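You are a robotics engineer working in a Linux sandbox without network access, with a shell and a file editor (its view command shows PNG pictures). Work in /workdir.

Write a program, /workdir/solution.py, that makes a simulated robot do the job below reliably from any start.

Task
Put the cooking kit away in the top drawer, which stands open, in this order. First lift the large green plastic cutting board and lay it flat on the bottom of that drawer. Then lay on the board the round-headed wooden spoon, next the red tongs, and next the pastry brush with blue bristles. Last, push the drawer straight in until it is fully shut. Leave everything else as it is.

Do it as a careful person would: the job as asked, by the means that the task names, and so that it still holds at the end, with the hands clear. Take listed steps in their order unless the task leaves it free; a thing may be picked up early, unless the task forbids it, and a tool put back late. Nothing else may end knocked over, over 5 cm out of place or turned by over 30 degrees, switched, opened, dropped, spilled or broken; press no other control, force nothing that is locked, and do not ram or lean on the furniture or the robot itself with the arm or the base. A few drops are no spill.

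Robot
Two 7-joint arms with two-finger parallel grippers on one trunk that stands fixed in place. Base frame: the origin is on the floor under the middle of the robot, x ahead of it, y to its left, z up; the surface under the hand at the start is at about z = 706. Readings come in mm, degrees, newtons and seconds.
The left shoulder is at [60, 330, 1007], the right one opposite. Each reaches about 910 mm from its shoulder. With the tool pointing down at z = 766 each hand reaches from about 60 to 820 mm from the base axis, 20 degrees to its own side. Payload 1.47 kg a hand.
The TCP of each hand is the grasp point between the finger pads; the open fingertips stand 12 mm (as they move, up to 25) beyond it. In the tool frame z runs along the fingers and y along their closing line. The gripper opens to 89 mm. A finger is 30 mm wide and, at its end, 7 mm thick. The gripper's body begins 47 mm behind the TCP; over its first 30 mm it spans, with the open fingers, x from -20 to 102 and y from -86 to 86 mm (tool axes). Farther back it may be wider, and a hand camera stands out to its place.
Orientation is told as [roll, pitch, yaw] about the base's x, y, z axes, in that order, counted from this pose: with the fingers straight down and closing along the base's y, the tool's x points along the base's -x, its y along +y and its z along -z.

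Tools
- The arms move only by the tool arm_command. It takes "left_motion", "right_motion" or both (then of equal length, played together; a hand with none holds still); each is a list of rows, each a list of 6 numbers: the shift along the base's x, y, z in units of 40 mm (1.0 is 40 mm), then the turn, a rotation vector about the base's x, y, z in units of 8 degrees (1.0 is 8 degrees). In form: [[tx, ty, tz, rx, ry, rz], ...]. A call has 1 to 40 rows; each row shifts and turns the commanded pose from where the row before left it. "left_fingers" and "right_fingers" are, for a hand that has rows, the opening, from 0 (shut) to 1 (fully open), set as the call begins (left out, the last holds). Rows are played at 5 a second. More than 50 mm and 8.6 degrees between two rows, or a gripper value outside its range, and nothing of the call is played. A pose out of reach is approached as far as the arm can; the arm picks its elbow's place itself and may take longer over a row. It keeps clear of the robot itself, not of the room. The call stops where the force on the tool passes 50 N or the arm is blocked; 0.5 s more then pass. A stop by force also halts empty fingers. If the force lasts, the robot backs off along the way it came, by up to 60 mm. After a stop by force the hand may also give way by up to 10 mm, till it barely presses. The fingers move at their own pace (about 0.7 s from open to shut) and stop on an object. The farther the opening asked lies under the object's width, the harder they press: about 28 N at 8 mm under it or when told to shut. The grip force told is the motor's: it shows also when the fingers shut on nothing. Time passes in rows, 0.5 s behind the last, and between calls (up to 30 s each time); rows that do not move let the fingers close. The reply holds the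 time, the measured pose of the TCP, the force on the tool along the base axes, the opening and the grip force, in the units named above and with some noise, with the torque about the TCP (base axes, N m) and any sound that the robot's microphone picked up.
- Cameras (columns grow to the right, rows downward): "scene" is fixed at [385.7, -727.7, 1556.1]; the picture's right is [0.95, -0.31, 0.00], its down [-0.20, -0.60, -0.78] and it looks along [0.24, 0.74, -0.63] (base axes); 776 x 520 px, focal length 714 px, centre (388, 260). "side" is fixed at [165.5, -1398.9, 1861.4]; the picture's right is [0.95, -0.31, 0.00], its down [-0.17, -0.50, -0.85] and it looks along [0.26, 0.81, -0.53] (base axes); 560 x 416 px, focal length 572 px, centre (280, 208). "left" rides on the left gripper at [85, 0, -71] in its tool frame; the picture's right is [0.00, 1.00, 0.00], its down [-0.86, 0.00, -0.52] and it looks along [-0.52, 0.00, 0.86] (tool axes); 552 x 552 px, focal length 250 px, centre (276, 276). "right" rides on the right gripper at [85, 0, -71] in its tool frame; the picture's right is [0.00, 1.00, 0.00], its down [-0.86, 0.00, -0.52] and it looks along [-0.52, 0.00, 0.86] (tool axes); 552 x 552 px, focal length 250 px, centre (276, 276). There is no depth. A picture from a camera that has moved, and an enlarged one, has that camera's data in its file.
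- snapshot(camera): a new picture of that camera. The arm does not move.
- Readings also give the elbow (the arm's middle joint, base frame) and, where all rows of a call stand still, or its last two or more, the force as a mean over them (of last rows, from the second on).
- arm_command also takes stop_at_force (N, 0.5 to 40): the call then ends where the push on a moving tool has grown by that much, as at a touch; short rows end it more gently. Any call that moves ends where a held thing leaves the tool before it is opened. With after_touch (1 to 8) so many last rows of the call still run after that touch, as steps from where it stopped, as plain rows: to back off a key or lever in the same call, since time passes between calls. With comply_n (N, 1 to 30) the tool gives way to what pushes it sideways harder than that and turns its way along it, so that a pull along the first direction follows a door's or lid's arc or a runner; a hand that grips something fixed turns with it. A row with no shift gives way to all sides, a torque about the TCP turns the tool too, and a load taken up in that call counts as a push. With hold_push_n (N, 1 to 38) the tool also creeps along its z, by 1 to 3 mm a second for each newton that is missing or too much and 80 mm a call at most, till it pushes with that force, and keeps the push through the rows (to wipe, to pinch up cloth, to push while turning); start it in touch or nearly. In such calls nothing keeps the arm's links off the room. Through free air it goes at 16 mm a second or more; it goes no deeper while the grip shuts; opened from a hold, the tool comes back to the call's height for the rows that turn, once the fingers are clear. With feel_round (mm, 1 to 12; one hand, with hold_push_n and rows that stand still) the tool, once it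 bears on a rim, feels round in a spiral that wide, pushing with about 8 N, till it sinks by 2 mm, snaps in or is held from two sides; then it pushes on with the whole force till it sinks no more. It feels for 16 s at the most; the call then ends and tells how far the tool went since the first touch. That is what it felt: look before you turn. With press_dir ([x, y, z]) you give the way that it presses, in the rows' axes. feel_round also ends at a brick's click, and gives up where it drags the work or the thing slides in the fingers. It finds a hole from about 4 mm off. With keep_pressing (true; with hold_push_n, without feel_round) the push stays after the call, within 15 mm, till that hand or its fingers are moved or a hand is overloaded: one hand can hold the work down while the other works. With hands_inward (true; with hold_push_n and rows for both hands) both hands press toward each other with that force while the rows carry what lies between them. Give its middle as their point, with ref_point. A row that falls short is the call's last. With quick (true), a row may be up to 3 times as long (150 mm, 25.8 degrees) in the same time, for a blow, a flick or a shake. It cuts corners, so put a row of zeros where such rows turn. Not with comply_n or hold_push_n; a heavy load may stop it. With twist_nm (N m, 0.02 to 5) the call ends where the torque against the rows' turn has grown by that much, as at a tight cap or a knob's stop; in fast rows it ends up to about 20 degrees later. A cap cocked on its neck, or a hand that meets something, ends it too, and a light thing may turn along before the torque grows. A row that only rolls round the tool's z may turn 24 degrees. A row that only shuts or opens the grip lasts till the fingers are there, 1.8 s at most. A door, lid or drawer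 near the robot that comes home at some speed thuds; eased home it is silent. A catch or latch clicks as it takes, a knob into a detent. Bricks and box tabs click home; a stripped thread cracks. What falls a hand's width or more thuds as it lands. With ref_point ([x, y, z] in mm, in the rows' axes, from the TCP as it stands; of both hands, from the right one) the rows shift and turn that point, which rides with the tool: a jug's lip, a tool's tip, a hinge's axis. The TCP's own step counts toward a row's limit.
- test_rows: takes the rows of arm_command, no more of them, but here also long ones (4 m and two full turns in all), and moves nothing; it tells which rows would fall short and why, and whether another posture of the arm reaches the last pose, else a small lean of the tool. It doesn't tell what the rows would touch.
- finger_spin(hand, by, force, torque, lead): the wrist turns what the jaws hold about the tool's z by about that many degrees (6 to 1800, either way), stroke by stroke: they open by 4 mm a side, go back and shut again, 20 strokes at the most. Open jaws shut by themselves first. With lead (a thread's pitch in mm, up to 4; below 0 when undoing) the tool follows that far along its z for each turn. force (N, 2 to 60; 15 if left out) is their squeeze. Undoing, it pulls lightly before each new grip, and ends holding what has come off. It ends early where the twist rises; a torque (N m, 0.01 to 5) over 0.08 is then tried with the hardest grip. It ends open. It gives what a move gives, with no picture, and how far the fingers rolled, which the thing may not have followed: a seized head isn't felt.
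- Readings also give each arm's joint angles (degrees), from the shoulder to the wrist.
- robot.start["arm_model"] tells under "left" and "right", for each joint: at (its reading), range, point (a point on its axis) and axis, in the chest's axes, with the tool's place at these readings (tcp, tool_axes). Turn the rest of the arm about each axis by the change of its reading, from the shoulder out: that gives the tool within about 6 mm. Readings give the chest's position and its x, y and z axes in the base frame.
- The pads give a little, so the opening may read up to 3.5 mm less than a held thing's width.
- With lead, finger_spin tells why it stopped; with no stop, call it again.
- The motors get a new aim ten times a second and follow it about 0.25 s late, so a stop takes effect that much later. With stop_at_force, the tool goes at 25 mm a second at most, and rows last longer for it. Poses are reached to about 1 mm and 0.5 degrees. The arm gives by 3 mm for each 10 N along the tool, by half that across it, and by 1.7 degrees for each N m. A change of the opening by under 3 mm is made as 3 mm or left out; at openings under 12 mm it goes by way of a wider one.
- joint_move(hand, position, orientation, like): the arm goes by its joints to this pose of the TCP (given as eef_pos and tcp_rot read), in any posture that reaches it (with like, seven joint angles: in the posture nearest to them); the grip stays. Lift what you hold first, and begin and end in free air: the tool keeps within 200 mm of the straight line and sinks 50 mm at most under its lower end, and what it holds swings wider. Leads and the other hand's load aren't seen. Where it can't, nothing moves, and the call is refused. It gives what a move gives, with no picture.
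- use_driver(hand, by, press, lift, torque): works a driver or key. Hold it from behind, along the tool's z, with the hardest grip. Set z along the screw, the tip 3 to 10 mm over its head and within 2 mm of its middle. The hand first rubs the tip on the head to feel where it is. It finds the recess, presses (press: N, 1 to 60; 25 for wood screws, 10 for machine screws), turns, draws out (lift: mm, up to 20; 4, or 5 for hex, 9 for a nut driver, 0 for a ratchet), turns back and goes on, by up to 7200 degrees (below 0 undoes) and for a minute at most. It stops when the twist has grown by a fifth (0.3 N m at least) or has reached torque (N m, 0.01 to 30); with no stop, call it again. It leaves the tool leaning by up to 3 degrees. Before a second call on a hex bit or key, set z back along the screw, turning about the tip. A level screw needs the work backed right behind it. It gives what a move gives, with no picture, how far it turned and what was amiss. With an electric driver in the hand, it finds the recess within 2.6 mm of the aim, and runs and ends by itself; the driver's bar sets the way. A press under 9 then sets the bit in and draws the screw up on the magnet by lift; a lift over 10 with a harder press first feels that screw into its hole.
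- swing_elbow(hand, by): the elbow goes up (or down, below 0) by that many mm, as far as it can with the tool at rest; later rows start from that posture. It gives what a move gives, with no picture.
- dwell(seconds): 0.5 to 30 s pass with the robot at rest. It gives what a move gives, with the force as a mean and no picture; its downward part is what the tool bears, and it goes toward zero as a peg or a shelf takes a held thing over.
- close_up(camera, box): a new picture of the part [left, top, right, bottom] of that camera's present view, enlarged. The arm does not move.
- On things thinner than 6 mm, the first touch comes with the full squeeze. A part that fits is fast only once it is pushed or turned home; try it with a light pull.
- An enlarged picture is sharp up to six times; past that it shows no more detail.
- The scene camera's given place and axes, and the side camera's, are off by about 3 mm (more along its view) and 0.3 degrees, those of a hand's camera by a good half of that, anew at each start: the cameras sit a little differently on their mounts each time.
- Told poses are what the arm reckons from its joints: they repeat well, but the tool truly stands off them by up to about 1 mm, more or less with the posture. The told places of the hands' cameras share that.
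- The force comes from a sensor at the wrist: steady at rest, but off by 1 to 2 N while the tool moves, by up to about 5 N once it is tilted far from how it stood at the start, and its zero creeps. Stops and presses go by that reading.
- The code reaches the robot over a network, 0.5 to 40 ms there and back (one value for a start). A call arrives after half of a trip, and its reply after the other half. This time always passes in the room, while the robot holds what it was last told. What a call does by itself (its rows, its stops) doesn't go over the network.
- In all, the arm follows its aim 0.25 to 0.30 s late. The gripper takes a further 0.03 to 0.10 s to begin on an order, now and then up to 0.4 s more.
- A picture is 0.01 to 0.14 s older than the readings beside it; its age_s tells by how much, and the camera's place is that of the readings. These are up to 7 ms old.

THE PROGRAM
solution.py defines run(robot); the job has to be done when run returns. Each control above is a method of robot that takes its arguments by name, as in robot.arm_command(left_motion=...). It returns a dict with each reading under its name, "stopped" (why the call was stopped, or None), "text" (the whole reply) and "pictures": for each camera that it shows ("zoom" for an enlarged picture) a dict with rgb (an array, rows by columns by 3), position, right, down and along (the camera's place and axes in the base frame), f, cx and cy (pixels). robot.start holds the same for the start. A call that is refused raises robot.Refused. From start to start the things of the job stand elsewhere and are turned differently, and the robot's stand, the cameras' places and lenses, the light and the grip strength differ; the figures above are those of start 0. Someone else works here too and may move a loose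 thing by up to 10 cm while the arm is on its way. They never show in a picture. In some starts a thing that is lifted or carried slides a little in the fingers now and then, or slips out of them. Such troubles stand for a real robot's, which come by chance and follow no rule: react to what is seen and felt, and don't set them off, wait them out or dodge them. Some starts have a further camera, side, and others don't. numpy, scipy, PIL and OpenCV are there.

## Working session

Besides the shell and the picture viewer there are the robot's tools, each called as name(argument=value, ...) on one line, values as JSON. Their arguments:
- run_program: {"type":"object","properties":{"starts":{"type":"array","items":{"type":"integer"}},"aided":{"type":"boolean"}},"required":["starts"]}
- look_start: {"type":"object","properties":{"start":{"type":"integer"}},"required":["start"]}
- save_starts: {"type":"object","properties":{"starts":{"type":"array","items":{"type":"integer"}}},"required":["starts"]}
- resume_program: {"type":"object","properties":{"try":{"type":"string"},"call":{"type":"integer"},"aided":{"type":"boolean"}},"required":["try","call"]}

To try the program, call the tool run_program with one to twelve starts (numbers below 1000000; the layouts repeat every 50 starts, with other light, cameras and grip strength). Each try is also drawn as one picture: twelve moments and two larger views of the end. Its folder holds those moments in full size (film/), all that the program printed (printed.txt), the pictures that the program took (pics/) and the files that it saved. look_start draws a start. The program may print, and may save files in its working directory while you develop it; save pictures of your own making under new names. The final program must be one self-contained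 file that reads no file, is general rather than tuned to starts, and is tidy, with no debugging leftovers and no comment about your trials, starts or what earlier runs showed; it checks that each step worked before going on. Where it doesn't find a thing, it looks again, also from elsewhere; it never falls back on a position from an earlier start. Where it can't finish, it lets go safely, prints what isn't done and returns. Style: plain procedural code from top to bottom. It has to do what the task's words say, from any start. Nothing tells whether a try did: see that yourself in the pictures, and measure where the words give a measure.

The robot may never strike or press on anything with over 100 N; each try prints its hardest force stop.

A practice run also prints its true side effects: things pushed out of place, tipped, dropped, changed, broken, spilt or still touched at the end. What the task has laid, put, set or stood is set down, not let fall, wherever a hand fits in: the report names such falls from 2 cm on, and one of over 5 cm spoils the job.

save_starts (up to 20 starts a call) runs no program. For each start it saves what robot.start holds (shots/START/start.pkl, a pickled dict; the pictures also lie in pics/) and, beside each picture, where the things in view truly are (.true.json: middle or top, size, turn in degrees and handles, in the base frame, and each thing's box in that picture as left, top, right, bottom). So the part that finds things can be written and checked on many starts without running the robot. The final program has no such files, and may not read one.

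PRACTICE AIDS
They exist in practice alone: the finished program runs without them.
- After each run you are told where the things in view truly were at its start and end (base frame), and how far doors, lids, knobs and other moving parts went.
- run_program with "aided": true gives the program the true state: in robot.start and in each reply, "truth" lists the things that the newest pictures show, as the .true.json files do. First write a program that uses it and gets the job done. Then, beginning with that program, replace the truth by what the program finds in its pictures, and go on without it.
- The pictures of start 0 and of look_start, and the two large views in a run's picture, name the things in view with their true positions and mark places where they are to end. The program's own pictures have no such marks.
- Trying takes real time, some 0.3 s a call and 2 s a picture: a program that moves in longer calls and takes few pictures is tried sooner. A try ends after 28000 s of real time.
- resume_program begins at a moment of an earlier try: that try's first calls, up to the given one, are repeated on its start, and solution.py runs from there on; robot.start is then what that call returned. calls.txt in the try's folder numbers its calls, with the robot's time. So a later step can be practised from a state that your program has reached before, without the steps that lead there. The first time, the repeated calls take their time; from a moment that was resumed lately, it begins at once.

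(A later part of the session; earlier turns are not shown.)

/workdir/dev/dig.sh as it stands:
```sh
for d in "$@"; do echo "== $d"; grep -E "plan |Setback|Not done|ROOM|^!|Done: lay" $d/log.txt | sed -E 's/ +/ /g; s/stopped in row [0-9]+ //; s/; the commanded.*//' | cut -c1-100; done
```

run_program(starts=[16,22,66,68,72,85,88,11], aided=true)

```text
start 16: the program ran to its end; ended at 510 s after 222 calls; force stops 0; side effects: none; picture: runs/049_start16/film.png
truly, at the start (base frame, mm): plastic board middle [920.0, 110.0, 917.0], turned -90.0 degrees; top linen unit drawer inside top [563.0, 1.0, 706.0], turned -90.0 degrees; wooden spoon middle [1103.0, -91.0, 858.0], turned -8.0 degrees; tongs middle [949.0, -200.0, 865.0], turned 176.0 degrees; pastry brush middle [800.0, -293.0, 856.0], turned 15.0 degrees; top linen unit drawer middle [495.0, 1.0, 725.0], slid to 450.0 (shut 0.0, open 495.0)
truly, at the end (base frame, mm): plastic board middle [1026.0, -2.0, 711.0], turned -91.0 degrees; wooden spoon middle [1074.0, -4.0, 724.0], turned 89.0 degrees; tongs middle [1011.0, 14.0, 731.0], turned -90.0 degrees; pastry brush middle [923.0, -2.0, 722.0], turned -91.0 degrees; top linen unit drawer middle [945.0, 1.0, 725.0], slid to -0.0 (shut 0.0, open 495.0)
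truly, parts that move: top linen unit drawer slides from 0 (shut) to 495 (open) mm: 450 at the start, -0 to 450 on the way, -0 at the end; second linen unit drawer slides from 0 (shut) to 495 (open) mm: 0 at the start, 0 to 0 on the way, 0 at the end; soap dispenser pump slides from 0 (shut) to 13 (open) mm: -0 at the start, -0 to -0 on the way, -0 at the end; third linen unit drawer slides from 0 (shut) to 495 (open) mm: 0 at the start, 0 to 0 on the way, 0 at the end
Setback: the brush has moved.

start 22: the program ran to its end; ended at 474 s after 231 calls; force stops 0; side effects: none; picture: runs/049_start22/film.png
truly, at the start (base frame, mm): plastic board middle [870.0, 10.0, 917.0], turned -90.0 degrees; top linen unit drawer inside top [513.0, -99.0, 706.0], turned -90.0 degrees; wooden spoon middle [1064.0, -189.0, 858.0], turned 110.0 degrees; tongs middle [694.0, -174.0, 865.0], turned 93.0 degrees; pastry brush middle [790.0, -350.0, 857.0], turned 0.0 degrees; top linen unit drawer middle [445.0, -99.0, 725.0], slid to 450.0 (shut 0.0, open 495.0)
truly, at the end (base frame, mm): plastic board middle [970.0, -94.0, 711.0], turned -89.0 degrees; wooden spoon middle [1025.0, -88.0, 724.0], turned 91.0 degrees; tongs middle [961.0, -97.0, 731.0], turned -89.0 degrees; pastry brush middle [873.0, -91.0, 722.0], turned -89.0 degrees; top linen unit drawer middle [895.0, -99.0, 725.0], slid to -0.0 (shut 0.0, open 495.0)
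truly, parts that move: top linen unit drawer slides from 0 (shut) to 495 (open) mm: 450 at the start, -0 to 450 on the way, -0 at the end; second linen unit drawer slides from 0 (shut) to 495 (open) mm: 0 at the start, 0 to 0 on the way, 0 at the end; soap dispenser pump slides from 0 (shut) to 13 (open) mm: -0 at the start, -0 to -0 on the way, -0 at the end; third linen unit drawer slides from 0 (shut) to 495 (open) mm: 0 at the start, 0 to 0 on the way, 0 at the end
Setback: stopped in row 2 (right hand): the held thing left the tool; the commanded pose is now the measured o
Setback: stopped in row 5 (right hand): the held thing left the tool; the commanded pose is now the measured o
Setback: stopped in row 1 (right hand): the held thing left the tool; the commanded pose is now the measured o

start 66: the program ran to its end; ended at 594 s after 272 calls; force stops 0; side effects: none; picture: runs/049_start66/film.png
truly, at the start (base frame, mm): plastic board middle [920.0, 110.0, 917.0], turned -90.0 degrees; top linen unit drawer inside top [563.0, 1.0, 706.0], turned -90.0 degrees; wooden spoon middle [1103.0, -91.0, 858.0], turned -8.0 degrees; tongs middle [949.0, -200.0, 865.0], turned 176.0 degrees; pastry brush middle [800.0, -293.0, 856.0], turned 15.0 degrees; top linen unit drawer middle [495.0, 1.0, 725.0], slid to 450.0 (shut 0.0, open 495.0)
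truly, at the end (base frame, mm): plastic board middle [1040.0, -2.0, 711.0], turned -90.0 degrees; wooden spoon middle [1094.0, -5.0, 724.0], turned 91.0 degrees; tongs middle [1004.0, 11.0, 731.0], turned 90.0 degrees; pastry brush middle [941.0, 0.0, 722.0], turned -90.0 degrees; top linen unit drawer middle [945.0, 1.0, 725.0], slid to 0.0 (shut 0.0, open 495.0)
truly, parts that move: top linen unit drawer slides from 0 (shut) to 495 (open) mm: 450 at the start, -0 to 450 on the way, 0 at the end; second linen unit drawer slides from 0 (shut) to 495 (open) mm: 0 at the start, 0 to 0 on the way, 0 at the end; soap dispenser pump slides from 0 (shut) to 13 (open) mm: -0 at the start, -0 to -0 on the way, -0 at the end; third linen unit drawer slides from 0 (shut) to 495 (open) mm: 0 at the start, 0 to 0 on the way, 0 at the end
Setback: the tongs can no longer be seen in place.

start 68: the program ran to its end; ended at 498 s after 247 calls; force stops 0; side effects: none; picture: runs/049_start68/film.png
truly, at the start (base frame, mm): plastic board middle [870.0, 60.0, 917.0], turned -90.0 degrees; top linen unit drawer inside top [513.0, -49.0, 706.0], turned -90.0 degrees; wooden spoon middle [1080.0, -76.0, 858.0], turned 103.0 degrees; tongs middle [817.0, -238.0, 865.0], turned -176.0 degrees; pastry brush middle [790.0, -300.0, 857.0], turned 0.0 degrees; top linen unit drawer middle [445.0, -49.0, 725.0], slid to 450.0 (shut 0.0, open 495.0)
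truly, at the end (base frame, mm): plastic board middle [531.0, -48.0, 711.0], turned -90.0 degrees; top linen unit drawer inside top [513.0, -49.0, 706.0], turned -90.0 degrees; wooden spoon middle [587.0, -42.0, 724.0], turned 90.0 degrees; tongs middle [496.0, -42.0, 731.0], turned 90.0 degrees; pastry brush middle [739.0, -260.0, 856.0], turned 5.0 degrees; top linen unit drawer middle [446.0, -49.0, 725.0], slid to 449.9 (shut 0.0, open 495.0)
truly, parts that move: top linen unit drawer slides from 0 (shut) to 495 (open) mm: 450 at the start, 449.9 to 450 on the way, 449.9 at the end; soap dispenser pump slides from 0 (shut) to 13 (open) mm: -0 at the start, -0 to -0 on the way, -0 at the end; second linen unit drawer slides from 0 (shut) to 495 (open) mm: 0 at the start, 0 to 0 on the way, 0 at the end; third linen unit drawer slides from 0 (shut) to 495 (open) mm: 0 at the start, 0 to 0 on the way, 0 at the end
Setback: the brush has moved.
Setback: neither arm can reach the brush.
Setback: neither arm can reach the brush.
Setback: neither arm can reach the brush.
Setback: neither arm can reach the brush.
Setback: neither arm can reach the brush.
Setback: neither arm can reach the brush.
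Setback: neither arm can reach the brush.
Setback: neither arm can reach the brush.
Setback: neither arm can reach the brush.
Setback: neither arm can reach the brush.
Setback: neither arm can reach the brush.
Setback: neither arm can reach the brush.
Setback: neither arm can reach the brush.
Setback: neither arm can reach the brush.
Not done: lay the brush on the board; see that all lies in its place; shut the drawer.

start 72: the program ran to its end; ended at 443 s after 203 calls; force stops 0; side effects: none; picture: runs/049_start72/film.png
truly, at the start (base frame, mm): plastic board middle [870.0, 10.0, 917.0], turned -90.0 degrees; top linen unit drawer inside top [513.0, -99.0, 706.0], turned -90.0 degrees; wooden spoon middle [1064.0, -189.0, 858.0], turned 110.0 degrees; tongs middle [694.0, -174.0, 865.0], turned 93.0 degrees; pastry brush middle [790.0, -350.0, 857.0], turned 0.0 degrees; top linen unit drawer middle [445.0, -99.0, 725.0], slid to 450.0 (shut 0.0, open 495.0)
truly, at the end (base frame, mm): plastic board middle [1000.0, -104.0, 711.0], turned -90.0 degrees; wooden spoon middle [1049.0, -106.0, 724.0], turned 89.0 degrees; tongs middle [979.0, -116.0, 731.0], turned -94.0 degrees; pastry brush middle [898.0, -103.0, 722.0], turned -90.0 degrees; top linen unit drawer middle [895.0, -99.0, 725.0], slid to -0.0 (shut 0.0, open 495.0)
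truly, parts that move: top linen unit drawer slides from 0 (shut) to 495 (open) mm: 450 at the start, -0 to 451.2 on the way, -0 at the end; soap dispenser pump slides from 0 (shut) to 13 (open) mm: -0 at the start, -0 to -0 on the way, -0 at the end; second linen unit drawer slides from 0 (shut) to 495 (open) mm: 0 at the start, 0 to 0 on the way, 0 at the end
Setback: the brush has moved.

start 85: the program ran to its end; ended at 359 s after 180 calls; force stops 0; side effects: none; picture: runs/049_start85/film.png
truly, at the start (base frame, mm): plastic board middle [870.0, 60.0, 917.0], turned -90.0 degrees; top linen unit drawer inside top [513.0, -49.0, 706.0], turned -90.0 degrees; wooden spoon middle [860.0, -170.0, 858.0], turned 0.0 degrees; tongs middle [921.0, -93.0, 865.0], turned 173.0 degrees; pastry brush middle [742.0, -303.0, 856.0], turned -17.0 degrees; top linen unit drawer middle [445.0, -49.0, 725.0], slid to 450.0 (shut 0.0, open 495.0)
truly, at the end (base frame, mm): plastic board middle [986.0, -54.0, 711.0], turned -90.0 degrees; wooden spoon middle [1038.0, -56.0, 724.0], turned -90.0 degrees; tongs middle [976.0, -97.0, 731.0], turned -90.0 degrees; pastry brush middle [870.0, -60.0, 722.0], turned -88.0 degrees; top linen unit drawer middle [895.0, -49.0, 725.0], slid to -0.0 (shut 0.0, open 495.0)
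truly, parts that move: top linen unit drawer slides from 0 (shut) to 495 (open) mm: 450 at the start, -0 to 450 on the way, -0 at the end; soap dispenser pump slides from 0 (shut) to 13 (open) mm: -0 at the start, -0 to -0 on the way, -0 at the end; second linen unit drawer slides from 0 (shut) to 495 (open) mm: 0 at the start, 0 to 0 on the way, 0 at the end; third linen unit drawer slides from 0 (shut) to 495 (open) mm: 0 at the start, 0 to 0 on the way, 0 at the end
Setback: stopped in row 8 (right hand): the held thing left the tool; the commanded pose is now the measured o

start 88: the program ran to its end; ended at 501 s after 231 calls; force stops 0; side effects: none; picture: runs/049_start88/film.png
truly, at the start (base frame, mm): plastic board middle [941.0, -290.0, 917.0], turned -135.0 degrees; top linen unit drawer inside top [611.0, -114.0, 706.0], turned -135.0 degrees; wooden spoon middle [958.0, -492.0, 858.0], turned -141.0 degrees; tongs middle [746.0, -379.0, 865.0], turned 104.0 degrees; pastry brush middle [600.0, -481.0, 856.0], turned 114.0 degrees; top linen unit drawer middle [563.0, -67.0, 725.0], slid to 450.0 (shut 0.0, open 495.0)
truly, at the end (base frame, mm): plastic board middle [633.0, -125.0, 711.0], turned -135.0 degrees; top linen unit drawer inside top [611.0, -114.0, 706.0], turned -135.0 degrees; wooden spoon middle [680.0, -158.0, 724.0], turned -135.0 degrees; tongs middle [640.0, -438.0, 865.0], turned 118.0 degrees; pastry brush middle [600.0, -481.0, 856.0], turned 114.0 degrees; top linen unit drawer middle [563.0, -67.0, 725.0], slid to 449.9 (shut 0.0, open 495.0); glass tumbler middle [515.0, -611.0, 901.0], turned -135.0 degrees
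truly, parts that move: top linen unit drawer slides from 0 (shut) to 495 (open) mm: 450 at the start, 449.9 to 450 on the way, 449.9 at the end; soap dispenser pump slides from 0 (shut) to 13 (open) mm: -0 at the start, -0 to -0 on the way, -0 at the end; second linen unit drawer slides from 0 (shut) to 495 (open) mm: 0 at the start, 0 to 0 on the way, 0 at the end; third linen unit drawer slides from 0 (shut) to 495 (open) mm: 0 at the start, 0 to 0 on the way, 0 at the end
Setback: the fingers met something above the brush.
Setback: the fingers met something above the brush.
Setback: the fingers met something above the brush.
Setback: the fingers met something above the brush.
Setback: the fingers met something above the brush.
Setback: the fingers met something above the brush.
Setback: neither arm can reach the tongs.
Setback: neither arm can reach the tongs.
Setback: neither arm can reach the tongs.
Setback: neither arm can reach the tongs.
Setback: neither arm can reach the tongs.
Setback: neither arm can reach the tongs.
Setback: neither arm can reach the tongs.
Not done: lay the tongs on the board; lay the brush on the board; see that all lies in its place; shut the dra

start 11: the program ran to its end; ended at 276 s after 141 calls; force stops 0; side effects: none; picture: runs/049_start11/film.png
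truly, at the start (base frame, mm): plastic board middle [941.0, -290.0, 917.0], turned -135.0 degrees; top linen unit drawer inside top [611.0, -114.0, 706.0], turned -135.0 degrees; wooden spoon middle [868.0, -464.0, 858.0], turned -52.0 degrees; tongs middle [707.0, -460.0, 865.0], turned -45.0 degrees; pastry brush middle [630.0, -488.0, 857.0], turned -45.0 degrees; top linen unit drawer middle [563.0, -67.0, 725.0], slid to 450.0 (shut 0.0, open 495.0); glass tumbler middle [515.0, -611.0, 901.0], turned -135.0 degrees; glass tumbler middle [459.0, -676.0, 901.0], turned -135.0 degrees; tall white cup middle [687.0, -637.0, 909.0], turned -135.0 degrees; wire draining rack middle [568.0, -738.0, 853.0], turned -135.0 degrees
truly, at the end (base frame, mm): plastic board middle [947.0, -454.0, 711.0], turned -135.0 degrees; wooden spoon middle [983.0, -482.0, 724.0], turned 45.0 degrees; tongs middle [921.0, -411.0, 731.0], turned 45.0 degrees; pastry brush middle [876.0, -374.0, 722.0], turned -134.0 degrees; top linen unit drawer middle [881.0, -385.0, 725.0], slid to -0.0 (shut 0.0, open 495.0); glass tumbler middle [515.0, -611.0, 901.0], turned -135.0 degrees
truly, parts that move: top linen unit drawer slides from 0 (shut) to 495 (open) mm: 450 at the start, -0 to 450 on the way, -0 at the end; soap dispenser pump slides from 0 (shut) to 13 (open) mm: -0 at the start, -0 to -0 on the way, -0 at the end; second linen unit drawer slides from 0 (shut) to 495 (open) mm: 0 at the start, 0 to 0 on the way, 0 at the end; third linen unit drawer slides from 0 (shut) to 495 (open) mm: 0 at the start, 0 to 0 on the way, 0 at the end
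Setback: the spoon has moved.
solution.py:1532: RuntimeWarning: invalid value encountered in arccos
  print(f"  [{s.n}] {r['clock']:.0f}s {k[:3]} {h[0]}",p[:3,3],f"t{np.degrees(np.arccos(-p[2,2])):.0f} y{bearing(p[:3,2]+0.01*p[:3,0]):.0f}",'F',np.array(r[h+'_force'])@_job['axes'],'w',r[h+'_gripper_width'],r[h+'_gripper_force'],'q',np.round(r[h+'_joint angles']).astype(int),('like '+str(np.round(a['like']).astype(int))) if 'like' in a else '',(r['stopped'] or '')[:150], r['text'][r['text'].find('sound'):][:80] if 'sound' in r['text'] else '')
```

```bash
cd /workdir; ls; sh dev/dig.sh runs/049_start68 runs/049_start88
```

```text
dev
mk
pics
runs
shots
solution.py
src
start0
v
== runs/049_start68
ROOM err [ 0.2 -1. ] 0.05 -440.0
Done: lay the board in the drawer.
 plan carry spoon 0.4 None
 plan drag spoon 0.1 None
 plan rake spoon 9.5 ('right', 'tongs', 125, -88, 43, 60, '[-151. 0.]', -118)
 plan rake spoon 24.7 ('right', 'tongs', 125, -113, 43, 60, '[-151. 0.]', -121)
 plan carry spoon 0.3 None
 plan drag spoon 0.2 ('right', 'spoon', -138, 68, '[-99.6 -57.5]', 58)
 plan drag spoon 0.2 ('right', 'spoon', -138, 68, '[-99.6 -57.5]', 65)
 plan carry spoon 0.2 None
 plan drag spoon 1.4 ('right', 'spoon', -138, 40, '[-111.1 -29.8]', -3)
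 plan drag spoon 0.8 ('right', 'spoon', -138, 40, '[-111.1 -29.8]', -2)
 plan carry spoon 0.2 None
 plan drag spoon 1.8 ('right', 'spoon', -88, 20, '[-75. 0.]', -38)
 plan drag spoon 1.2 ('right', 'spoon', -88, 20, '[-75. 0.]', -37)
 plan carry spoon 0.2 None
 plan drag spoon 1.8 ('right', 'spoon', 38, 20, '[-20. -34.6]', -16)
 plan drag spoon 1.6 ('right', 'spoon', 38, 20, '[-20. -34.6]', -15)
 plan carry spoon 1.7 ('right', 'spoon', 40, 15, '[-83.5 4. 716.5 90. ]', 11)
 plan carry spoon 0.8 ('right', 'spoon', 40, 15, '[-83.5 4. 716.5 90. ]', 12)
Done: lay the spoon on the board.
 plan carry tongs 1.5 ('right', 'tongs', 95, 30, '[-166.1 3.1 716.5 89.9]', 46)
 plan carry tongs 1.2 ('right', 'tongs', 95, 30, '[-159.6 -0.9 716.5 90. ]', 47)
Done: lay the tongs on the board.
 plan carry brush 2.1 ('right', 'brush', 10, 30, '[ 70. -240. 850. 0.1]', -1)
 plan carry brush 0.7 ('right', 'brush', 10, 30, '[ 70. -240. 850. 0.3]', 2)
Setback: the brush has moved.
 plan carry brush 1.5 ('right', 'brush', -20, 30, '[ 70. -210. 850. 6.2]', -5)
 plan carry brush 0.6 ('right', 'brush', -20, 30, '[ 70. -210. 850. 5.7]', -2)
 plan carry brush 0.4 None
 plan drag brush 0.8 None
 plan rake brush 0.0 None
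Setback: neither arm can reach the brush.
 plan carry brush 0.6 None
 plan drag brush 1.3 None
 plan rake brush 0.0 None
Setback: neither arm can reach the brush.
 plan carry brush 0.4 None
 plan drag brush 0.7 None
 plan rake brush 0.0 None
Setback: neither arm can reach the brush.
 plan carry brush 0.4 None
 plan drag brush 0.7 None
 plan rake brush 0.0 None
Setback: neither arm can reach the brush.
 plan carry brush 0.4 None
 plan drag brush 0.7 None
 plan rake brush 0.0 None
Setback: neither arm can reach the brush.
 plan carry brush 0.4 None
 plan drag brush 0.7 None
 plan rake brush 0.0 None
Setback: neither arm can reach the brush.
 plan carry brush 0.4 None
 plan drag brush 0.7 None
 plan rake brush 0.0 None
Setback: neither arm can reach the brush.
 plan carry brush 0.4 None
 plan drag brush 0.7 None
 plan rake brush 0.0 None
Setback: neither arm can reach the brush.
 plan carry brush 0.4 None
 plan drag brush 0.7 None
 plan rake brush 0.0 None
Setback: neither arm can reach the brush.
 plan carry brush 0.4 None
 plan drag brush 0.7 None
 plan rake brush 0.0 None
Setback: neither arm can reach the brush.
 plan carry brush 0.4 None
 plan drag brush 0.7 None
 plan rake brush 0.0 None
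Setback: neither arm can reach the brush.
 plan carry brush 0.4 None
 plan drag brush 0.7 None
 plan rake brush 0.0 None
Setback: neither arm can reach the brush.
 plan carry brush 0.4 None
 plan drag brush 0.7 None
 plan rake brush 0.0 None
Setback: neither arm can reach the brush.
 plan carry brush 0.4 None
 plan drag brush 0.7 None
 plan rake brush 0.0 None
Setback: neither arm can reach the brush.
Not done: lay the brush on the board; see that all lies in its place; shut the drawer.
== runs/049_start88
ROOM err [1.8 7.1] 0.62 -461.0
Done: lay the board in the drawer.
 plan carry spoon 1.0 None
 plan drag spoon 3.6 ('right', 'spoon', 88, 55, '[-53. -53.]', -1)
 plan drag spoon 2.2 ('right', 'spoon', 88, 55, '[-28.3 -28.3]', 4)
 plan carry spoon 0.8 ('right', 'spoon', 55, 43, '[-78. 6.9 716.5 -90.5]', 125)
 plan drag spoon 2.7 ('right', 'spoon', 88, 40, '[-28.3 -28.3]', 2)
 plan drag spoon 0.9 ('right', 'spoon', 88, 40, '[-28.3 -28.3]', 1)
 plan carry spoon 1.4 ('right', 'spoon', 25, 41, '[-78.6 6. 716.5 -90.6]', 102)
 plan drag spoon 1.4 ('right', 'spoon', 38, 40, '[-20. -34.6]', 47)
 plan carry spoon 0.6 ('right', 'spoon', 25, 41, '[-77.7 7.7 716.5 -90.2]', 104)
Done: lay the spoon on the board.
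 plan carry tongs 1.6 ('right', 'tongs', -25, 30, '[ 100. -180. 850. 162.7]', 4)
 plan carry tongs 0.6 ('right', 'tongs', -25, 30, '[ 100. -180. 850. 163.]', 7)
 plan carry tongs 0.4 None
 plan drag tongs 0.8 ('right', 'tongs', 60, 20, '[-34.6 -20. ]', -9)
 plan drag tongs 0.3 ('right', 'tongs', 60, 20, '[-34.6 -20. ]', -8)
 plan carry tongs 0.9 ('right', 'tongs', -25, 15, '[ 100. -210. 850. -196.]', 5)
 plan carry tongs 0.4 ('right', 'tongs', -25, 15, '[ 100. -210. 850. -196.]', 7)
 plan carry tongs 0.4 None
 plan drag tongs 0.4 None
 plan rake tongs 9.3 ('right', 'brush', 55, 126, 71, 50, '[ -75.5 -130.8]', -187)
 plan rake tongs 6.8 ('right', 'brush', 55, 126, 71, 50, '[ -75.5 -130.8]', -182)
Setback: the fingers met something above the brush.
 plan carry tongs 0.5 None
 plan drag tongs 0.4 None
 plan rake tongs 8.4 ('right', 'brush', 85, 126, 73, 50, '[ -75.5 -130.8]', -183)
 plan rake tongs 9.8 ('right', 'brush', 85, 126, 73, 50, '[ -75.5 -130.8]', -177)
Setback: the fingers met something above the brush.
 plan carry tongs 0.4 None
 plan drag tongs 0.4 None
 plan rake tongs 9.5 ('right', 'brush', 55, 126, 72, 50, '[ -75.5 -130.8]', -179)
 plan rake tongs 6.7 ('right', 'brush', 55, 126, 72, 50, '[ -75.5 -130.8]', -175)
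Setback: the fingers met something above the brush.
 plan carry tongs 0.5 None
 plan drag tongs 0.3 None
 plan rake tongs 8.3 ('right', 'brush', 85, 126, 73, 50, '[ -75.5 -130.8]', -178)
 plan rake tongs 6.8 ('right', 'brush', 85, 126, 73, 50, '[ -75.5 -130.8]', -170)
Setback: the fingers met something above the brush.
 plan carry tongs 0.5 None
 plan drag tongs 0.4 None
 plan rake tongs 8.4 ('right', 'brush', 55, 126, 64, 50, '[ -75.5 -130.8]', -170)
 plan rake tongs 8.0 ('right', 'brush', 55, 126, 64, 50, '[ -75.5 -130.8]', -169)
Setback: the fingers met something above the brush.
 plan carry tongs 0.5 None
 plan drag tongs 0.4 None
 plan rake tongs 9.0 ('right', 'brush', 85, 126, 73, 50, '[ -75.5 -130.8]', -173)
 plan rake tongs 7.4 ('right', 'brush', 85, 126, 73, 50, '[ -75.5 -130.8]', -166)
Setback: the fingers met something above the brush.
 plan carry tongs 0.4 None
 plan drag tongs 0.4 None
 plan rake tongs 0.1 None
Setback: neither arm can reach the tongs.
 plan carry tongs 0.4 None
 plan drag tongs 0.4 None
 plan rake tongs 0.1 None
Setback: neither arm can reach the tongs.
 plan carry tongs 0.4 None
 plan drag tongs 0.4 None
 plan rake tongs 0.1 None
Setback: neither arm can reach the tongs.
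 plan carry tongs 0.5 None
 plan drag tongs 0.4 None
 plan rake tongs 0.1 None
Setback: neither arm can reach the tongs.
 plan carry tongs 0.4 None
 plan drag tongs 0.4 None
 plan rake tongs 0.1 None
Setback: neither arm can reach the tongs.
 plan carry tongs 0.4 None
 plan drag tongs 0.4 None
 plan rake tongs 0.1 None
Setback: neither arm can reach the tongs.
 plan carry tongs 0.4 None
 plan drag tongs 0.4 None
 plan rake tongs 0.1 None
Setback: neither arm can reach the tongs.
Not done: lay the tongs on the board; lay the brush on the board; see that all lies in its place; sh
```

```bash
cd /workdir; cat src/00_head.py src/30_plan.py src/40_move.py
```

```text
"""Put the cutting board, spoon, tongs and brush away in the open drawer, and shut it.

Lengths are mm, angles degrees. All planning is done in the room frame: its origin is on the floor under
the counter's edge, on the drawer's centre line; u runs into the cabinet, v to the left and z up.
"""
import functools
import itertools

import cv2
import numpy as np
from scipy.ndimage import map_coordinates
from scipy.optimize import minimize
from scipy.spatial.distance import cdist
from scipy.spatial.transform import Rotation

HANDS = ("left", "right")
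UP = np.array([0.0, 0.0, 1.0])
FINGERS_DOWN = np.diag([-1.0, 1.0, -1.0])
FULL_OPEN = 88.8
CAMERA_AT, CAMERA_ALONG = np.array([85.0, 0.0, -71.0]), np.array([-0.52, 0.0, 0.86])
WRIST_BEHIND, WRIST_REACH, TCP_REACH, ELBOW_STRAIGHT = 247.0, 725.0, 912.0, 26.0
CLEAR_Z = 1060.0

# The furniture's sizes. The drawer's own are counted along u from the outer face of its front panel.
COUNTER_Z, COUNTER_UNDER_Z, COUNTER_END_V = 850.0, 820.0, 300.0
BOTTOM_Z, RIM_Z, PANEL_Z = 705.5, 786.0, 816.0
PANEL_THICK, INSIDE_FRONT, INSIDE_BACK = 18.0, 30.0, 536.0
INSIDE_HALF, OUTSIDE_HALF, PANEL_HALF = 253.0, 265.5, 297.0
HANDLE_OUT, SHUT_U = 50.0, 11.0

# Boxes (low corner, high corner) that the arms keep out of: the sink's rack, dishes and tap, the cups,
# the soap and the two walls.
KEEP_OUT = (((42, -2000, 0), (2000, -365, 862)), ((74, -2000, 0), (2000, -375, 958)),
            ((240, -2000, 0), (2000, -510, 1310)), ((212, -400, 0), (416, -266, 975)),
            ((455, -48, 0), (2000, 48, 1030)), ((580, -2000, 0), (2000, 2000, 2000)),
            ((-2000, 815, 0), (2000, 2000, 2000)))

# The board, and the pile of cloths on a trivet that it rests on.
BOARD_LONG, BOARD_WIDE, BOARD_THICK = 380.0, 260.0, 11.0
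PILE_HALF, CLOTHS_Z, PILE_Z = np.array([103.0, 95.0]), 870.0, 912.0

# The jaws' opening before and after they hold the board; how far the TCP stands in from the board's edge for the first
# nip and for the full grip; and how far the board is drawn out over the pile between the two.
BOARD_OPEN, BOARD_LET_GO = 30.0, 58.0
BOARD_NIP, BOARD_BITE, BOARD_DRAW = -9.0, 42.0, 56.0

# For each utensil: from where to where along it the jaws can take it and where best, and its line across the board.
UTENSILS = ("spoon", "tongs", "brush")
GRIP_RANGE = {"spoon": (-125, 100, 40), "tongs": (-100, 125, -25), "brush": (-80, 85, 10)}
SLOT = {"spoon": 52.0, "tongs": -26.0, "brush": -98.0}

# The share of its outline by which each thing counts as seen.
WELL_SEEN = {"board": 0.4, "spoon": 0.56, "tongs": 0.5, "brush": 0.56}

STEPS = {"room": "find the drawer", "board": "lay the board in the drawer", "spoon": "lay the spoon on the board",
         "tongs": "lay the tongs on the board", "brush": "lay the brush on the board",
         "check": "see that all lies in its place", "drawer": "shut the drawer"}
ATTEMPTS = 16

# Hue and saturation of each colour, in the plane of log(red / green) and log(blue / green).
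COLOURS = {"red": (-3.0, 0.8), "wood": (-58.0, 0.45), "green": (-133.0, 0.5), "blue": (114.0, 0.42)}

# Each thing's coloured parts as it lies, x toward its head: colour, z from and to, spine of (x, y, half width).
SHAPES = {
    "board": [("green", 1, 11, [(-190, 0, 120), (-180, 0, 130), (180, 0, 130), (190, 0, 120)])],
    "spoon": [("wood", 5, 9, [(-150, 0, 6), (66, 0, 6), (72, 0, 13), (86, 0, 20), (108, 0, 24), (130, 0, 21),
                              (143, 0, 13), (150, 0, 4)])],
    "tongs": [("red", low, 30 - low, [(x, side * y, half) for x, y, half in spine]) for side in (-1, 1)
              for low, spine in ((8, [(-138, 3, 3), (-112, 4, 4)]), (8, [(-100, 7, 3), (42, 23.5, 3)]),
                                 (6, [(84, 28, 2.5), (138, 33, 2.5)]))],
    "brush": [("wood", 4, 7, [(-103, 0, 5), (-95, 0, 9), (-30, 0, 8.5), (41, 0, 12.5)]),
              ("blue", 5, 10, [(41, 0, 18), (100, 0, 18)])],
}


def turn(axis, angle):
    return Rotation.from_euler(axis, angle, degrees=True).as_matrix()


def heading(angle):
    return np.array([np.cos(np.radians(angle)), np.sin(np.radians(angle)), 0.0])


def bearing(vectors):
    return np.degrees(np.arctan2(vectors[..., 1], vectors[..., 0]))


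def wrap(angle, period=360.0):
    return (angle + period / 2) % period - period / 2


def pose_at(position, axes):
    pose = np.eye(4)
    pose[:3, :3], pose[:3, 3] = axes, position
    return pose


def carried(poses, points):
    """Points of a posed frame in the room, for each pose."""
    return points @ np.swapaxes(poses[..., :3, :3], -1, -2) + poses[..., None, :3, 3]



# ---------------------------------------------------------------- poses of the tool

def shifted(pose, by):
    return pose_at(pose[:3, 3] + by, pose[:3, :3])


def leaning(yaw, tilt, roll=0.0):
    """Tool axes with the fingers tilted from straight down toward yaw, and the camera ahead of and above them."""
    return turn("z", yaw) @ turn("x", roll) @ turn("y", -tilt) @ turn("z", 180) @ FINGERS_DOWN


def spin_between(start, end):
    return Rotation.from_matrix(end[..., :3, :3] @ np.swapaxes(start[..., :3, :3], -1, -2)).as_rotvec()


def between(start, end, share):
    pose = start + share * (end - start)
    pose[..., :3, :3] = Rotation.from_rotvec(share * spin_between(start, end)).as_matrix() @ start[..., :3, :3]
    return pose


def gap_between(start, end):
    """The distance and the angle between poses."""
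    return (np.linalg.norm(end[..., :3, 3] - start[..., :3, 3], axis=-1),
            np.degrees(np.linalg.norm(spin_between(start, end), axis=-1)))


def tip_reach(opening):
    """How far the fingertips stand beyond the TCP."""
    return np.sqrt(55.0 ** 2 - (opening / 2 - 8.9) ** 2) - 30


# ---------------------------------------------------------------- the arms

def arm_in_room(start, hand, origin, axes):
    model = start["arm_model"][hand]
    chest_axes = np.array(start["chest axes"]) @ axes
    chest = (np.array(start["chest position"]) - origin) @ axes
    joint_axes = np.array(model["axis"]) @ chest_axes
    points = np.array(model["point"]) @ chest_axes + chest
    tool = Rotation.from_matrix((np.array(model["tool_axes"]) @ chest_axes).T).as_matrix()
    return {"at": np.array(model["at"]), "range": np.array(model["range"]), "points": points, "shoulder": points[0],
            "axes": joint_axes / np.linalg.norm(joint_axes, axis=1, keepdims=True), "ahead": chest_axes[0],
            "tool": pose_at(np.array(model["tcp"]) @ chest_axes + chest, tool)}


def arm_at(arm, angles):
    """For each row of joint angles: a point on each joint's axis, those axes, and the tool's pose."""
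    moved = np.tile(np.eye(4), (len(angles), 1, 1))
    points, axes = np.empty((2, len(angles), 7, 3))
    for joint, (point, axis) in enumerate(zip(arm["points"], arm["axes"])):
        points[:, joint] = moved[:, :3, :3] @ point + moved[:, :3, 3]
        axes[:, joint] = moved[:, :3, :3] @ axis
        step = Rotation.from_rotvec(np.outer(angles[:, joint] - arm["at"][joint], axis), degrees=True).as_matrix()
        moved[:, :3, :3] = moved[:, :3, :3] @ step
        moved[:, :3, 3] = points[:, joint] - moved[:, :3, :3] @ point
    return points, axes, moved @ arm["tool"]


def settle(arm, angles, targets, rounds):
    """Joint angles that bring the tool to the targets with the least change, as the arm's own control does."""
    for _ in range(rounds):
        points, axes, tools = arm_at(arm, angles)
        miss = np.hstack([(targets - tools)[:, :3, 3] / 400, spin_between(tools, targets)])
        rates = np.concatenate([np.cross(axes, tools[:, None, :3, 3] - points) / 400, axes], axis=2)
        step = (rates @ np.linalg.solve(np.swapaxes(rates, 1, 2) @ rates + 3e-4 * np.eye(6), miss[..., None]))[..., 0]
        angles = angles + np.degrees(step) / np.maximum(np.abs(step).max(axis=1, keepdims=True) / 0.5, 1)
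    return angles


def postures(arm, targets):
    """For each target, a few different sets of joint angles that may reach it."""
    kinds = np.array([(-swivel, 15, swivel, 95, *wrist, 0) for swivel in (-40, 0, 40)
                      for wrist in ((-75, 50), (75, 50), (0, -35))], float)
    targets = np.repeat(targets, len(kinds), axis=0)
    angles = np.resize(kinds, (len(targets), 7))
    wrists = targets[:, :3, 3] - WRIST_BEHIND * targets[:, :3, 2] - arm["shoulder"]
    mirror = arm["axes"][0, 2]
    angles[:, 0] += mirror * wrap(bearing(wrists) - bearing(arm["ahead"]))
    rest = np.swapaxes(arm_at(arm, angles)[2][:, :3, :3], 1, 2) @ targets[:, :3, :3]
    angles[:, 6] = mirror * np.degrees(np.arctan2(rest[:, 1, 0] - rest[:, 0, 1], rest[:, 0, 0] + rest[:, 1, 1]))
    angles = wrap(settle(arm, angles, targets, 14))
    return angles.reshape(-1, len(kinds), 7)


@functools.cache
def hand_balls(opening):
    """Balls (x, y, z, radius) in the tool's frame that fill the gripper; the first twelve are its fingers."""
    tip = tip_reach(opening)
    finger = [(x, 3.5, tip - back, 5) for x in (-10, 10) for back in (5, 19)] + [(0, 6, tip - 36, 11), (0, 18, tip - 54, 13)]
    balls = [(x, side * (opening / 2 + y), z, r) for x, y, z, r in finger + [(0, 30, tip - 72, 13)] for side in (-1, 1)]
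    balls += [(0, side * 25, z, 30) for side in (-1, 1) for z in (-80, -120)]
    return np.array(balls + [(0, 0, -170, 46), (0, 0, -210, 46), (0, 0, -250, 50), (-35, 0, -105, 24),
                             (-35, 0, -135, 24), (90, 0, -85, 28), (55, 0, -125, 22)])


def link_balls(points):
    """Balls that fill the arm from above its shoulder to its wrist."""
    elbow, wrist = points[:, 3], points[:, 5]
    centres = [(points[:, 0] + points[:, 2]) / 2, points[:, 2], elbow, (2 * elbow + wrist) / 3, (elbow + 2 * wrist) / 3,
               wrist, points[:, 6]]
    return np.stack(centres, axis=1), np.array([62, 62, 62, 58, 52, 55, 52])


def box_clearance(points, boxes):
    """Each point's distance from the nearest of the boxes (low corner, high corner); below 0 inside one."""
    nearest = np.full(points.shape[:-1], np.inf)
    coordinates = np.ascontiguousarray(np.moveaxis(points, -1, 0))
    for low, high in boxes:
        outside = [np.maximum(a - c, c - b) for c, a, b in zip(coordinates, low, high)]
        distance = np.sqrt(sum(np.maximum(o, 0) ** 2 for o in outside)) + np.minimum(np.maximum.reduce(outside), 0)
        nearest = np.minimum(nearest, distance)
    return nearest


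def ball_clearance(points, balls):
    return (cdist(points.reshape(-1, 3), balls[:, :3]) - balls[:, 3]).min(axis=1).reshape(points.shape[:-1])


# ---------------------------------------------------------------- planning

def pile_boxes(job):
    """The cloths, and as two crossed boxes the round trivet that their corners overhang."""
    parts = ((PILE_HALF + 3, CLOTHS_Z), (PILE_HALF * [1, 0.68], RIM_Z), (PILE_HALF * [0.63, 1], RIM_Z))
    return [((*(job["pile"] - half), z), (*(job["pile"] + half), PILE_Z)) for half, z in parts if "pile" in job]


def counter_boxes(job):
    """The counter, the walls and whatever stands on the counter, with a margin round all but its top."""
    return [((-6, -2000, COUNTER_UNDER_Z - 6), (2000, COUNTER_END_V, COUNTER_Z - 1)),
            ((SHUT_U - 6, -2000, 0), (2000, -PANEL_HALF, COUNTER_UNDER_Z)), *KEEP_OUT, *pile_boxes(job)]


def drawer_boxes(job):
    """The open drawer, with a margin round all but its bottom."""
    u, margin = job["panel"], 6
    boxes = [((u - margin, -PANEL_HALF - margin, 0), (u + PANEL_THICK + margin, PANEL_HALF + margin, PANEL_Z + margin)),
             ((u - HANDLE_OUT, -OUTSIDE_HALF, 0), (u + INSIDE_FRONT + margin, OUTSIDE_HALF, RIM_Z + margin)),
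             ((u, -OUTSIDE_HALF, 0), (u + INSIDE_BACK, OUTSIDE_HALF, BOTTOM_Z - 1))]
    for low, high in ((-OUTSIDE_HALF, -INSIDE_HALF), (INSIDE_HALF, OUTSIDE_HALF)):
        boxes.append(((u, low - margin, 0), (u + INSIDE_BACK, high + margin, RIM_Z + margin)))
    return boxes


def parking(job, hand):
    """A plan that holds the hand high up before its own shoulder, with its camera over the room ahead."""
    arm, side = job["arms"][hand], 1 if hand == "left" else -1
    yaw = bearing(arm["ahead"])
    pose = pose_at(arm["shoulder"] + turn("z", yaw) @ [270, side * 60, 230], leaning(yaw - side * 10, 35))
    posture = settle(arm, np.array([[-10.0, -55, -8, 125, 8, 78, -25]]), pose[None], 14)[0]
    return {"hand": hand, "course": [pose], "posture": posture}


def body_balls(job, hand):
    """The columns that the arms stand on, and the other arm, parked."""
    balls = [(*arm["shoulder"][:2], z, 75) for arm in job["arms"].values() for z in range(760, 1050, 70)]
    other = HANDS[hand == "left"]
    points, _, tools = arm_at(job["arms"][other], parking(job, other)["posture"][None])
    centres, radii = link_balls(points)
    gripper = hand_balls(FULL_OPEN)
    return np.vstack([balls, np.column_stack([centres[0], radii + 30]),
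                      np.column_stack([carried(tools[0], gripper[:, :3]), gripper[:, 3] + 30])])


def strain(job, hand, angles, targets, grippers, boxes, body):
    """What it costs to hold these postures; infinite where one misses its target, a joint's range or free space."""
    arm = job["arms"][hand]
    points, _, tools = arm_at(arm, angles)
    distance, angle = gap_between(tools, targets)
    spare = np.minimum(angles - arm["range"][:, 0], arm["range"][:, 1] - angles)
    spare[:, 3] = np.minimum(spare[:, 3], angles[:, 3] - ELBOW_STRAIGHT)
    links, link_radii = link_balls(points)
    centres = np.concatenate([links, carried(tools, grippers[..., :3])], axis=1)
    radii = np.hstack([np.tile(link_radii, (len(angles), 1)), grippers[..., 3]])
    room = box_clearance(centres, boxes) - radii
    arm_room = np.minimum(room[:, :7].min(axis=1), (ball_clearance(centres, body) - radii)[:, 4:].min(axis=1))
    allowed = (distance < 2) & (angle < 1) & (spare.min(axis=1) > 8) & (room.min(axis=1) > 0) & (arm_room > 0)
    cost = (np.maximum(30 - spare, 0) ** 2).sum(axis=1) / 30 + np.maximum(50 - arm_room, 0) / 2
    wrist_straight = np.maximum(25 - np.abs(angles[:, 5]), 0)
    return np.where(allowed, cost + wrist_straight, np.inf)


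def follow(job, hand, options, boxes):
    """Those of one hand's options whose course the arm can follow, each with its best posture to begin in."""
    arm, body = job["arms"][hand], body_balls(job, hand)
    courses = np.array([option["course"] for option in options])
    if "posture" in options[0]:
        begin = settle(arm, np.array([option["posture"] for option in options]), courses[:, 0], 3)[:, None]
    else:
        begin = postures(arm, courses[:, 0])
    owner = np.repeat(np.arange(len(options)), begin.shape[1])
    begin = begin.reshape(-1, 7)
    grippers = np.array([[hand_balls(w) for w in np.broadcast_to(o["opening"], courses.shape[1])] for o in options])
    alive, angles = np.arange(len(begin)), begin
    worst = strain(job, hand, angles, courses[owner, 0], grippers[owner, 0], boxes, body)
    for leg in range(courses.shape[1] - 1):
        distance, angle = gap_between(courses[:, leg], courses[:, leg + 1])
        for share in np.linspace(0, 1, int(max(distance.max() / 30, angle.max() / 10)) + 2)[1:]:
            alive, angles, worst = (values[np.isfinite(worst)] for values in (alive, angles, worst))
            if not len(alive):
                return []
            targets = between(courses[owner[alive], leg], courses[owner[alive], leg + 1], share)
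            before, angles = angles, settle(arm, angles, targets, 3)
            haste = np.maximum(np.abs(angles - before).max(axis=1) - 14, 0)
            gripper = grippers[owner[alive], leg + 1]
            worst = np.maximum(worst, haste + strain(job, hand, angles, targets, gripper, boxes, body))
    worst = worst + np.abs(begin[alive, 2]) / 30
    best = {owner[row]: (cost, row) for cost, row in sorted(zip(worst, alive), reverse=True) if np.isfinite(cost)}
    return [dict(options[i], posture=begin[row], total=options[i]["cost"] + cost) for i, (cost, row) in best.items()]


def within_reach(job, hand, poses):
    out = poses[..., :3, 3] - job["arms"][hand]["shoulder"]
    wrists = out - WRIST_BEHIND * poses[..., :3, 2]
    return np.linalg.norm(out, axis=-1).max() < TCP_REACH and np.linalg.norm(wrists, axis=-1).max() < WRIST_REACH


def workable(job, options, boxes, wanted=1):
    """Options that can be followed, best first. Each is a hand, a course of poses, the jaws' opening and a cost."""
    options = [o for o in options if np.isfinite(o["cost"]) and within_reach(job, o["hand"], np.array(o["course"]))]
    options.sort(key=lambda option: option["cost"])
    found = []
    for first in range(0, len(options), 80):
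        if len(found) >= wanted and found[wanted - 1]["total"] < options[first]["cost"] + 10:
            break
        for hand in HANDS:
            own = [option for option in options[first:first + 80] if option["hand"] == hand]
            found += follow(job, hand, own, boxes) if own else []
        found.sort(key=lambda option: option["total"])
    return found


# ---------------------------------------------------------------- moving and looking

class Setback(Exception):
    """A step went otherwise than planned and has to be begun again."""


def set_room(job, origin, yaw):
    job["origin"], job["axes"] = origin, turn("z", yaw)
    job["arms"] = {hand: arm_in_room(job["robot"].start, hand, origin, job["axes"]) for hand in HANDS}


def joint_angles(job, hand):
    return np.array(job["reading"][f"{hand}_joint angles"], float)


def jaw_width(job, hand):
    return job["reading"][f"{hand}_gripper_width"]


def tool_pose(job, hand):
    position = np.array(job["reading"][f"{hand}_eef_pos"]) - job["origin"]
    axes = turn("xyz", job["reading"][f"{hand}_tcp_rot"]) @ FINGERS_DOWN
    return pose_at(position @ job["axes"], job["axes"].T @ axes)


def move(job, hand, poses, opening=None, pace=40.0, touch=None, press=None, leeway=12.0):
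    """Goes straight from pose to pose, pace mm a row, pressing down if asked. Tells whether a touch (N) ended it."""
    rows = []
    for start, end in zip([tool_pose(job, hand)] + poses, poses):
        distance, angle = gap_between(start, end)
        count = int(max(distance / pace, angle / np.clip(pace / 5, 2, 7))) + 1
        shift, spin = job["axes"] @ (end - start)[:3, 3], job["axes"] @ np.degrees(spin_between(start, end))
        rows += [[*(shift / count / 40).tolist(), *(spin / count / 8).tolist()]] * count
    extras = {} if opening is None else {f"{hand}_fingers": min(opening / FULL_OPEN, 1.0)}
    if touch:
        extras["stop_at_force"] = touch
    if press:
        extras.update(hold_push_n=press, press_dir=[0, 0, -1])
    for first in range(0, len(rows), 40):
        job["reading"] = job["robot"].arm_command(**{f"{hand}_motion": rows[first:first + 40]}, **extras)
        stopped = job["reading"]["stopped"]
        if stopped and touch and "as was asked" in stopped:
            return True
        if stopped:
            raise Setback(stopped)
    distance, angle = gap_between(tool_pose(job, hand), poses[-1])
    if distance > leeway or angle > leeway / 2:
        raise Setback(f"the {hand} hand fell short of its aim")
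    return False


def set_jaws(job, hand, opening):
    """Opens or shuts the jaws with the arm at rest, and tells their width."""
    job["reading"] = job["robot"].arm_command(**{f"{hand}_motion": [[0.0] * 6] * 4,
                                                 f"{hand}_fingers": min(opening / FULL_OPEN, 1.0)})
    return jaw_width(job, hand)


def squeeze(job, hand):
    """Shuts the jaws, again from close by where something springy has left the grip weak, and tells their width."""
    width = set_jaws(job, hand, 0)
    for _ in range(3):
        if job["reading"][f"{hand}_gripper_force"] < 15:
            set_jaws(job, hand, width + 3)
            width = set_jaws(job, hand, 0)
    return width


def aloft(job, hand, pose):
    """The pose raised clear of everything in the room, and drawn in toward the shoulder where the wrist is far out."""
    out = (pose[:3, 3] - WRIST_BEHIND * pose[:3, 2] - job["arms"][hand]["shoulder"]) * [1, 1, 0]
    inward = np.clip(np.linalg.norm(out) - 480, 0, 130) * out / np.linalg.norm(out)
    return shifted(pose, max(CLEAR_Z - pose[2, 3], 0) * UP - inward)


def rise(job, hand):
    """Takes a low hand up into free air; one that lies level first backs out along its fingers."""
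    pose = tool_pose(job, hand)
    if pose[2, 3] < CLEAR_Z - 15:
        free = shifted(pose, -75 * pose[:3, 2] if pose[2, 2] > -0.3 else max(COUNTER_Z + 25 - pose[2, 3], 60) * UP)
        move(job, hand, [free], pace=15, leeway=60)
        move(job, hand, [aloft(job, hand, free)])


def let_go(job):
    """Takes a load that is still in the jaws back along its course to where it lay, and frees both hands."""
    if "load" in job:
        hand, course, opening = job.pop("load")
        try:
            if set_jaws(job, hand, 0) > 5:
                passed = gap_between(np.array(course), tool_pose(job, hand))[0].argmin()
                move(job, hand, course[max(passed - 1, 0)::-1], pace=12)
        finally:
            set_jaws(job, hand, opening)
    for hand in HANDS:
        rise(job, hand)


def travel(job, plan):
    """Brings the plan's hand, through free air, to the first pose of its course in the planned posture."""
    hand, pose = plan["hand"], plan["course"][0]
    rise(job, hand)
    angles = Rotation.from_matrix(job["axes"] @ pose[:3, :3] @ FINGERS_DOWN).as_euler("xyz", degrees=True)
    job["reading"] = job["robot"].joint_move(hand=hand, position=(job["axes"] @ pose[:3, 3] + job["origin"]).tolist(),
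                                             orientation=angles.tolist(), like=plan["posture"].tolist())
    if job["reading"]["stopped"]:
        raise Setback(job["reading"]["stopped"])


def park(job, hand):
    plan = parking(job, hand)
    if gap_between(tool_pose(job, hand), plan["course"][0])[0] > 20:
        travel(job, plan)
    if jaw_width(job, hand) < FULL_OPEN - 5:
        set_jaws(job, hand, FULL_OPEN)


def take_turn(job, plan):
    """Clears the other hand away and brings the plan's hand to the first pose of its course."""
    park(job, HANDS[plan["hand"] == "left"])
    travel(job, plan)


def prepared(job, camera, picture):
    on_hand = camera in HANDS
    return dict(in_frame(picture, job["origin"], job["axes"]), on_hand=on_hand, layers=colour_layers(picture, on_hand))


def look(job, cameras):
    return [prepared(job, camera, job["robot"].snapshot(camera=camera)["pictures"][camera]) for camera in cameras]


def surroundings(job):
    return counter_boxes(job) + drawer_boxes(job)


def look_at(job, target):
    """Takes a hand's camera over a point of the room, and gives its picture and the scene camera's."""
    options = []
    for hand, tilt, aside, back in itertools.product(HANDS, (15, 30, 45, 60), (0, -25, 25), (0, 100)):
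        out = target - job["arms"][hand]["shoulder"]
        axes = leaning(bearing(out) + aside, tilt)
        along = axes @ CAMERA_ALONG
        camera = target - along * (CLEAR_Z + 105 - target[2]) / -along[2] - back * heading(bearing(out))
        options.append({"hand": hand, "course": [pose_at(camera - axes @ CAMERA_AT, axes)], "opening": FULL_OPEN,
                        "cost": abs(tilt - 35) / 2 + abs(aside) / 5 + back / 8 + np.linalg.norm(out) / 50})
    plans = workable(job, options, surroundings(job))
    if not plans:
        return look(job, job["fixed cameras"])
    take_turn(job, plans[0])
    if jaw_width(job, plans[0]["hand"]) < FULL_OPEN - 5:
        set_jaws(job, plans[0]["hand"], FULL_OPEN)
    return look(job, [plans[0]["hand"], "scene"])
```

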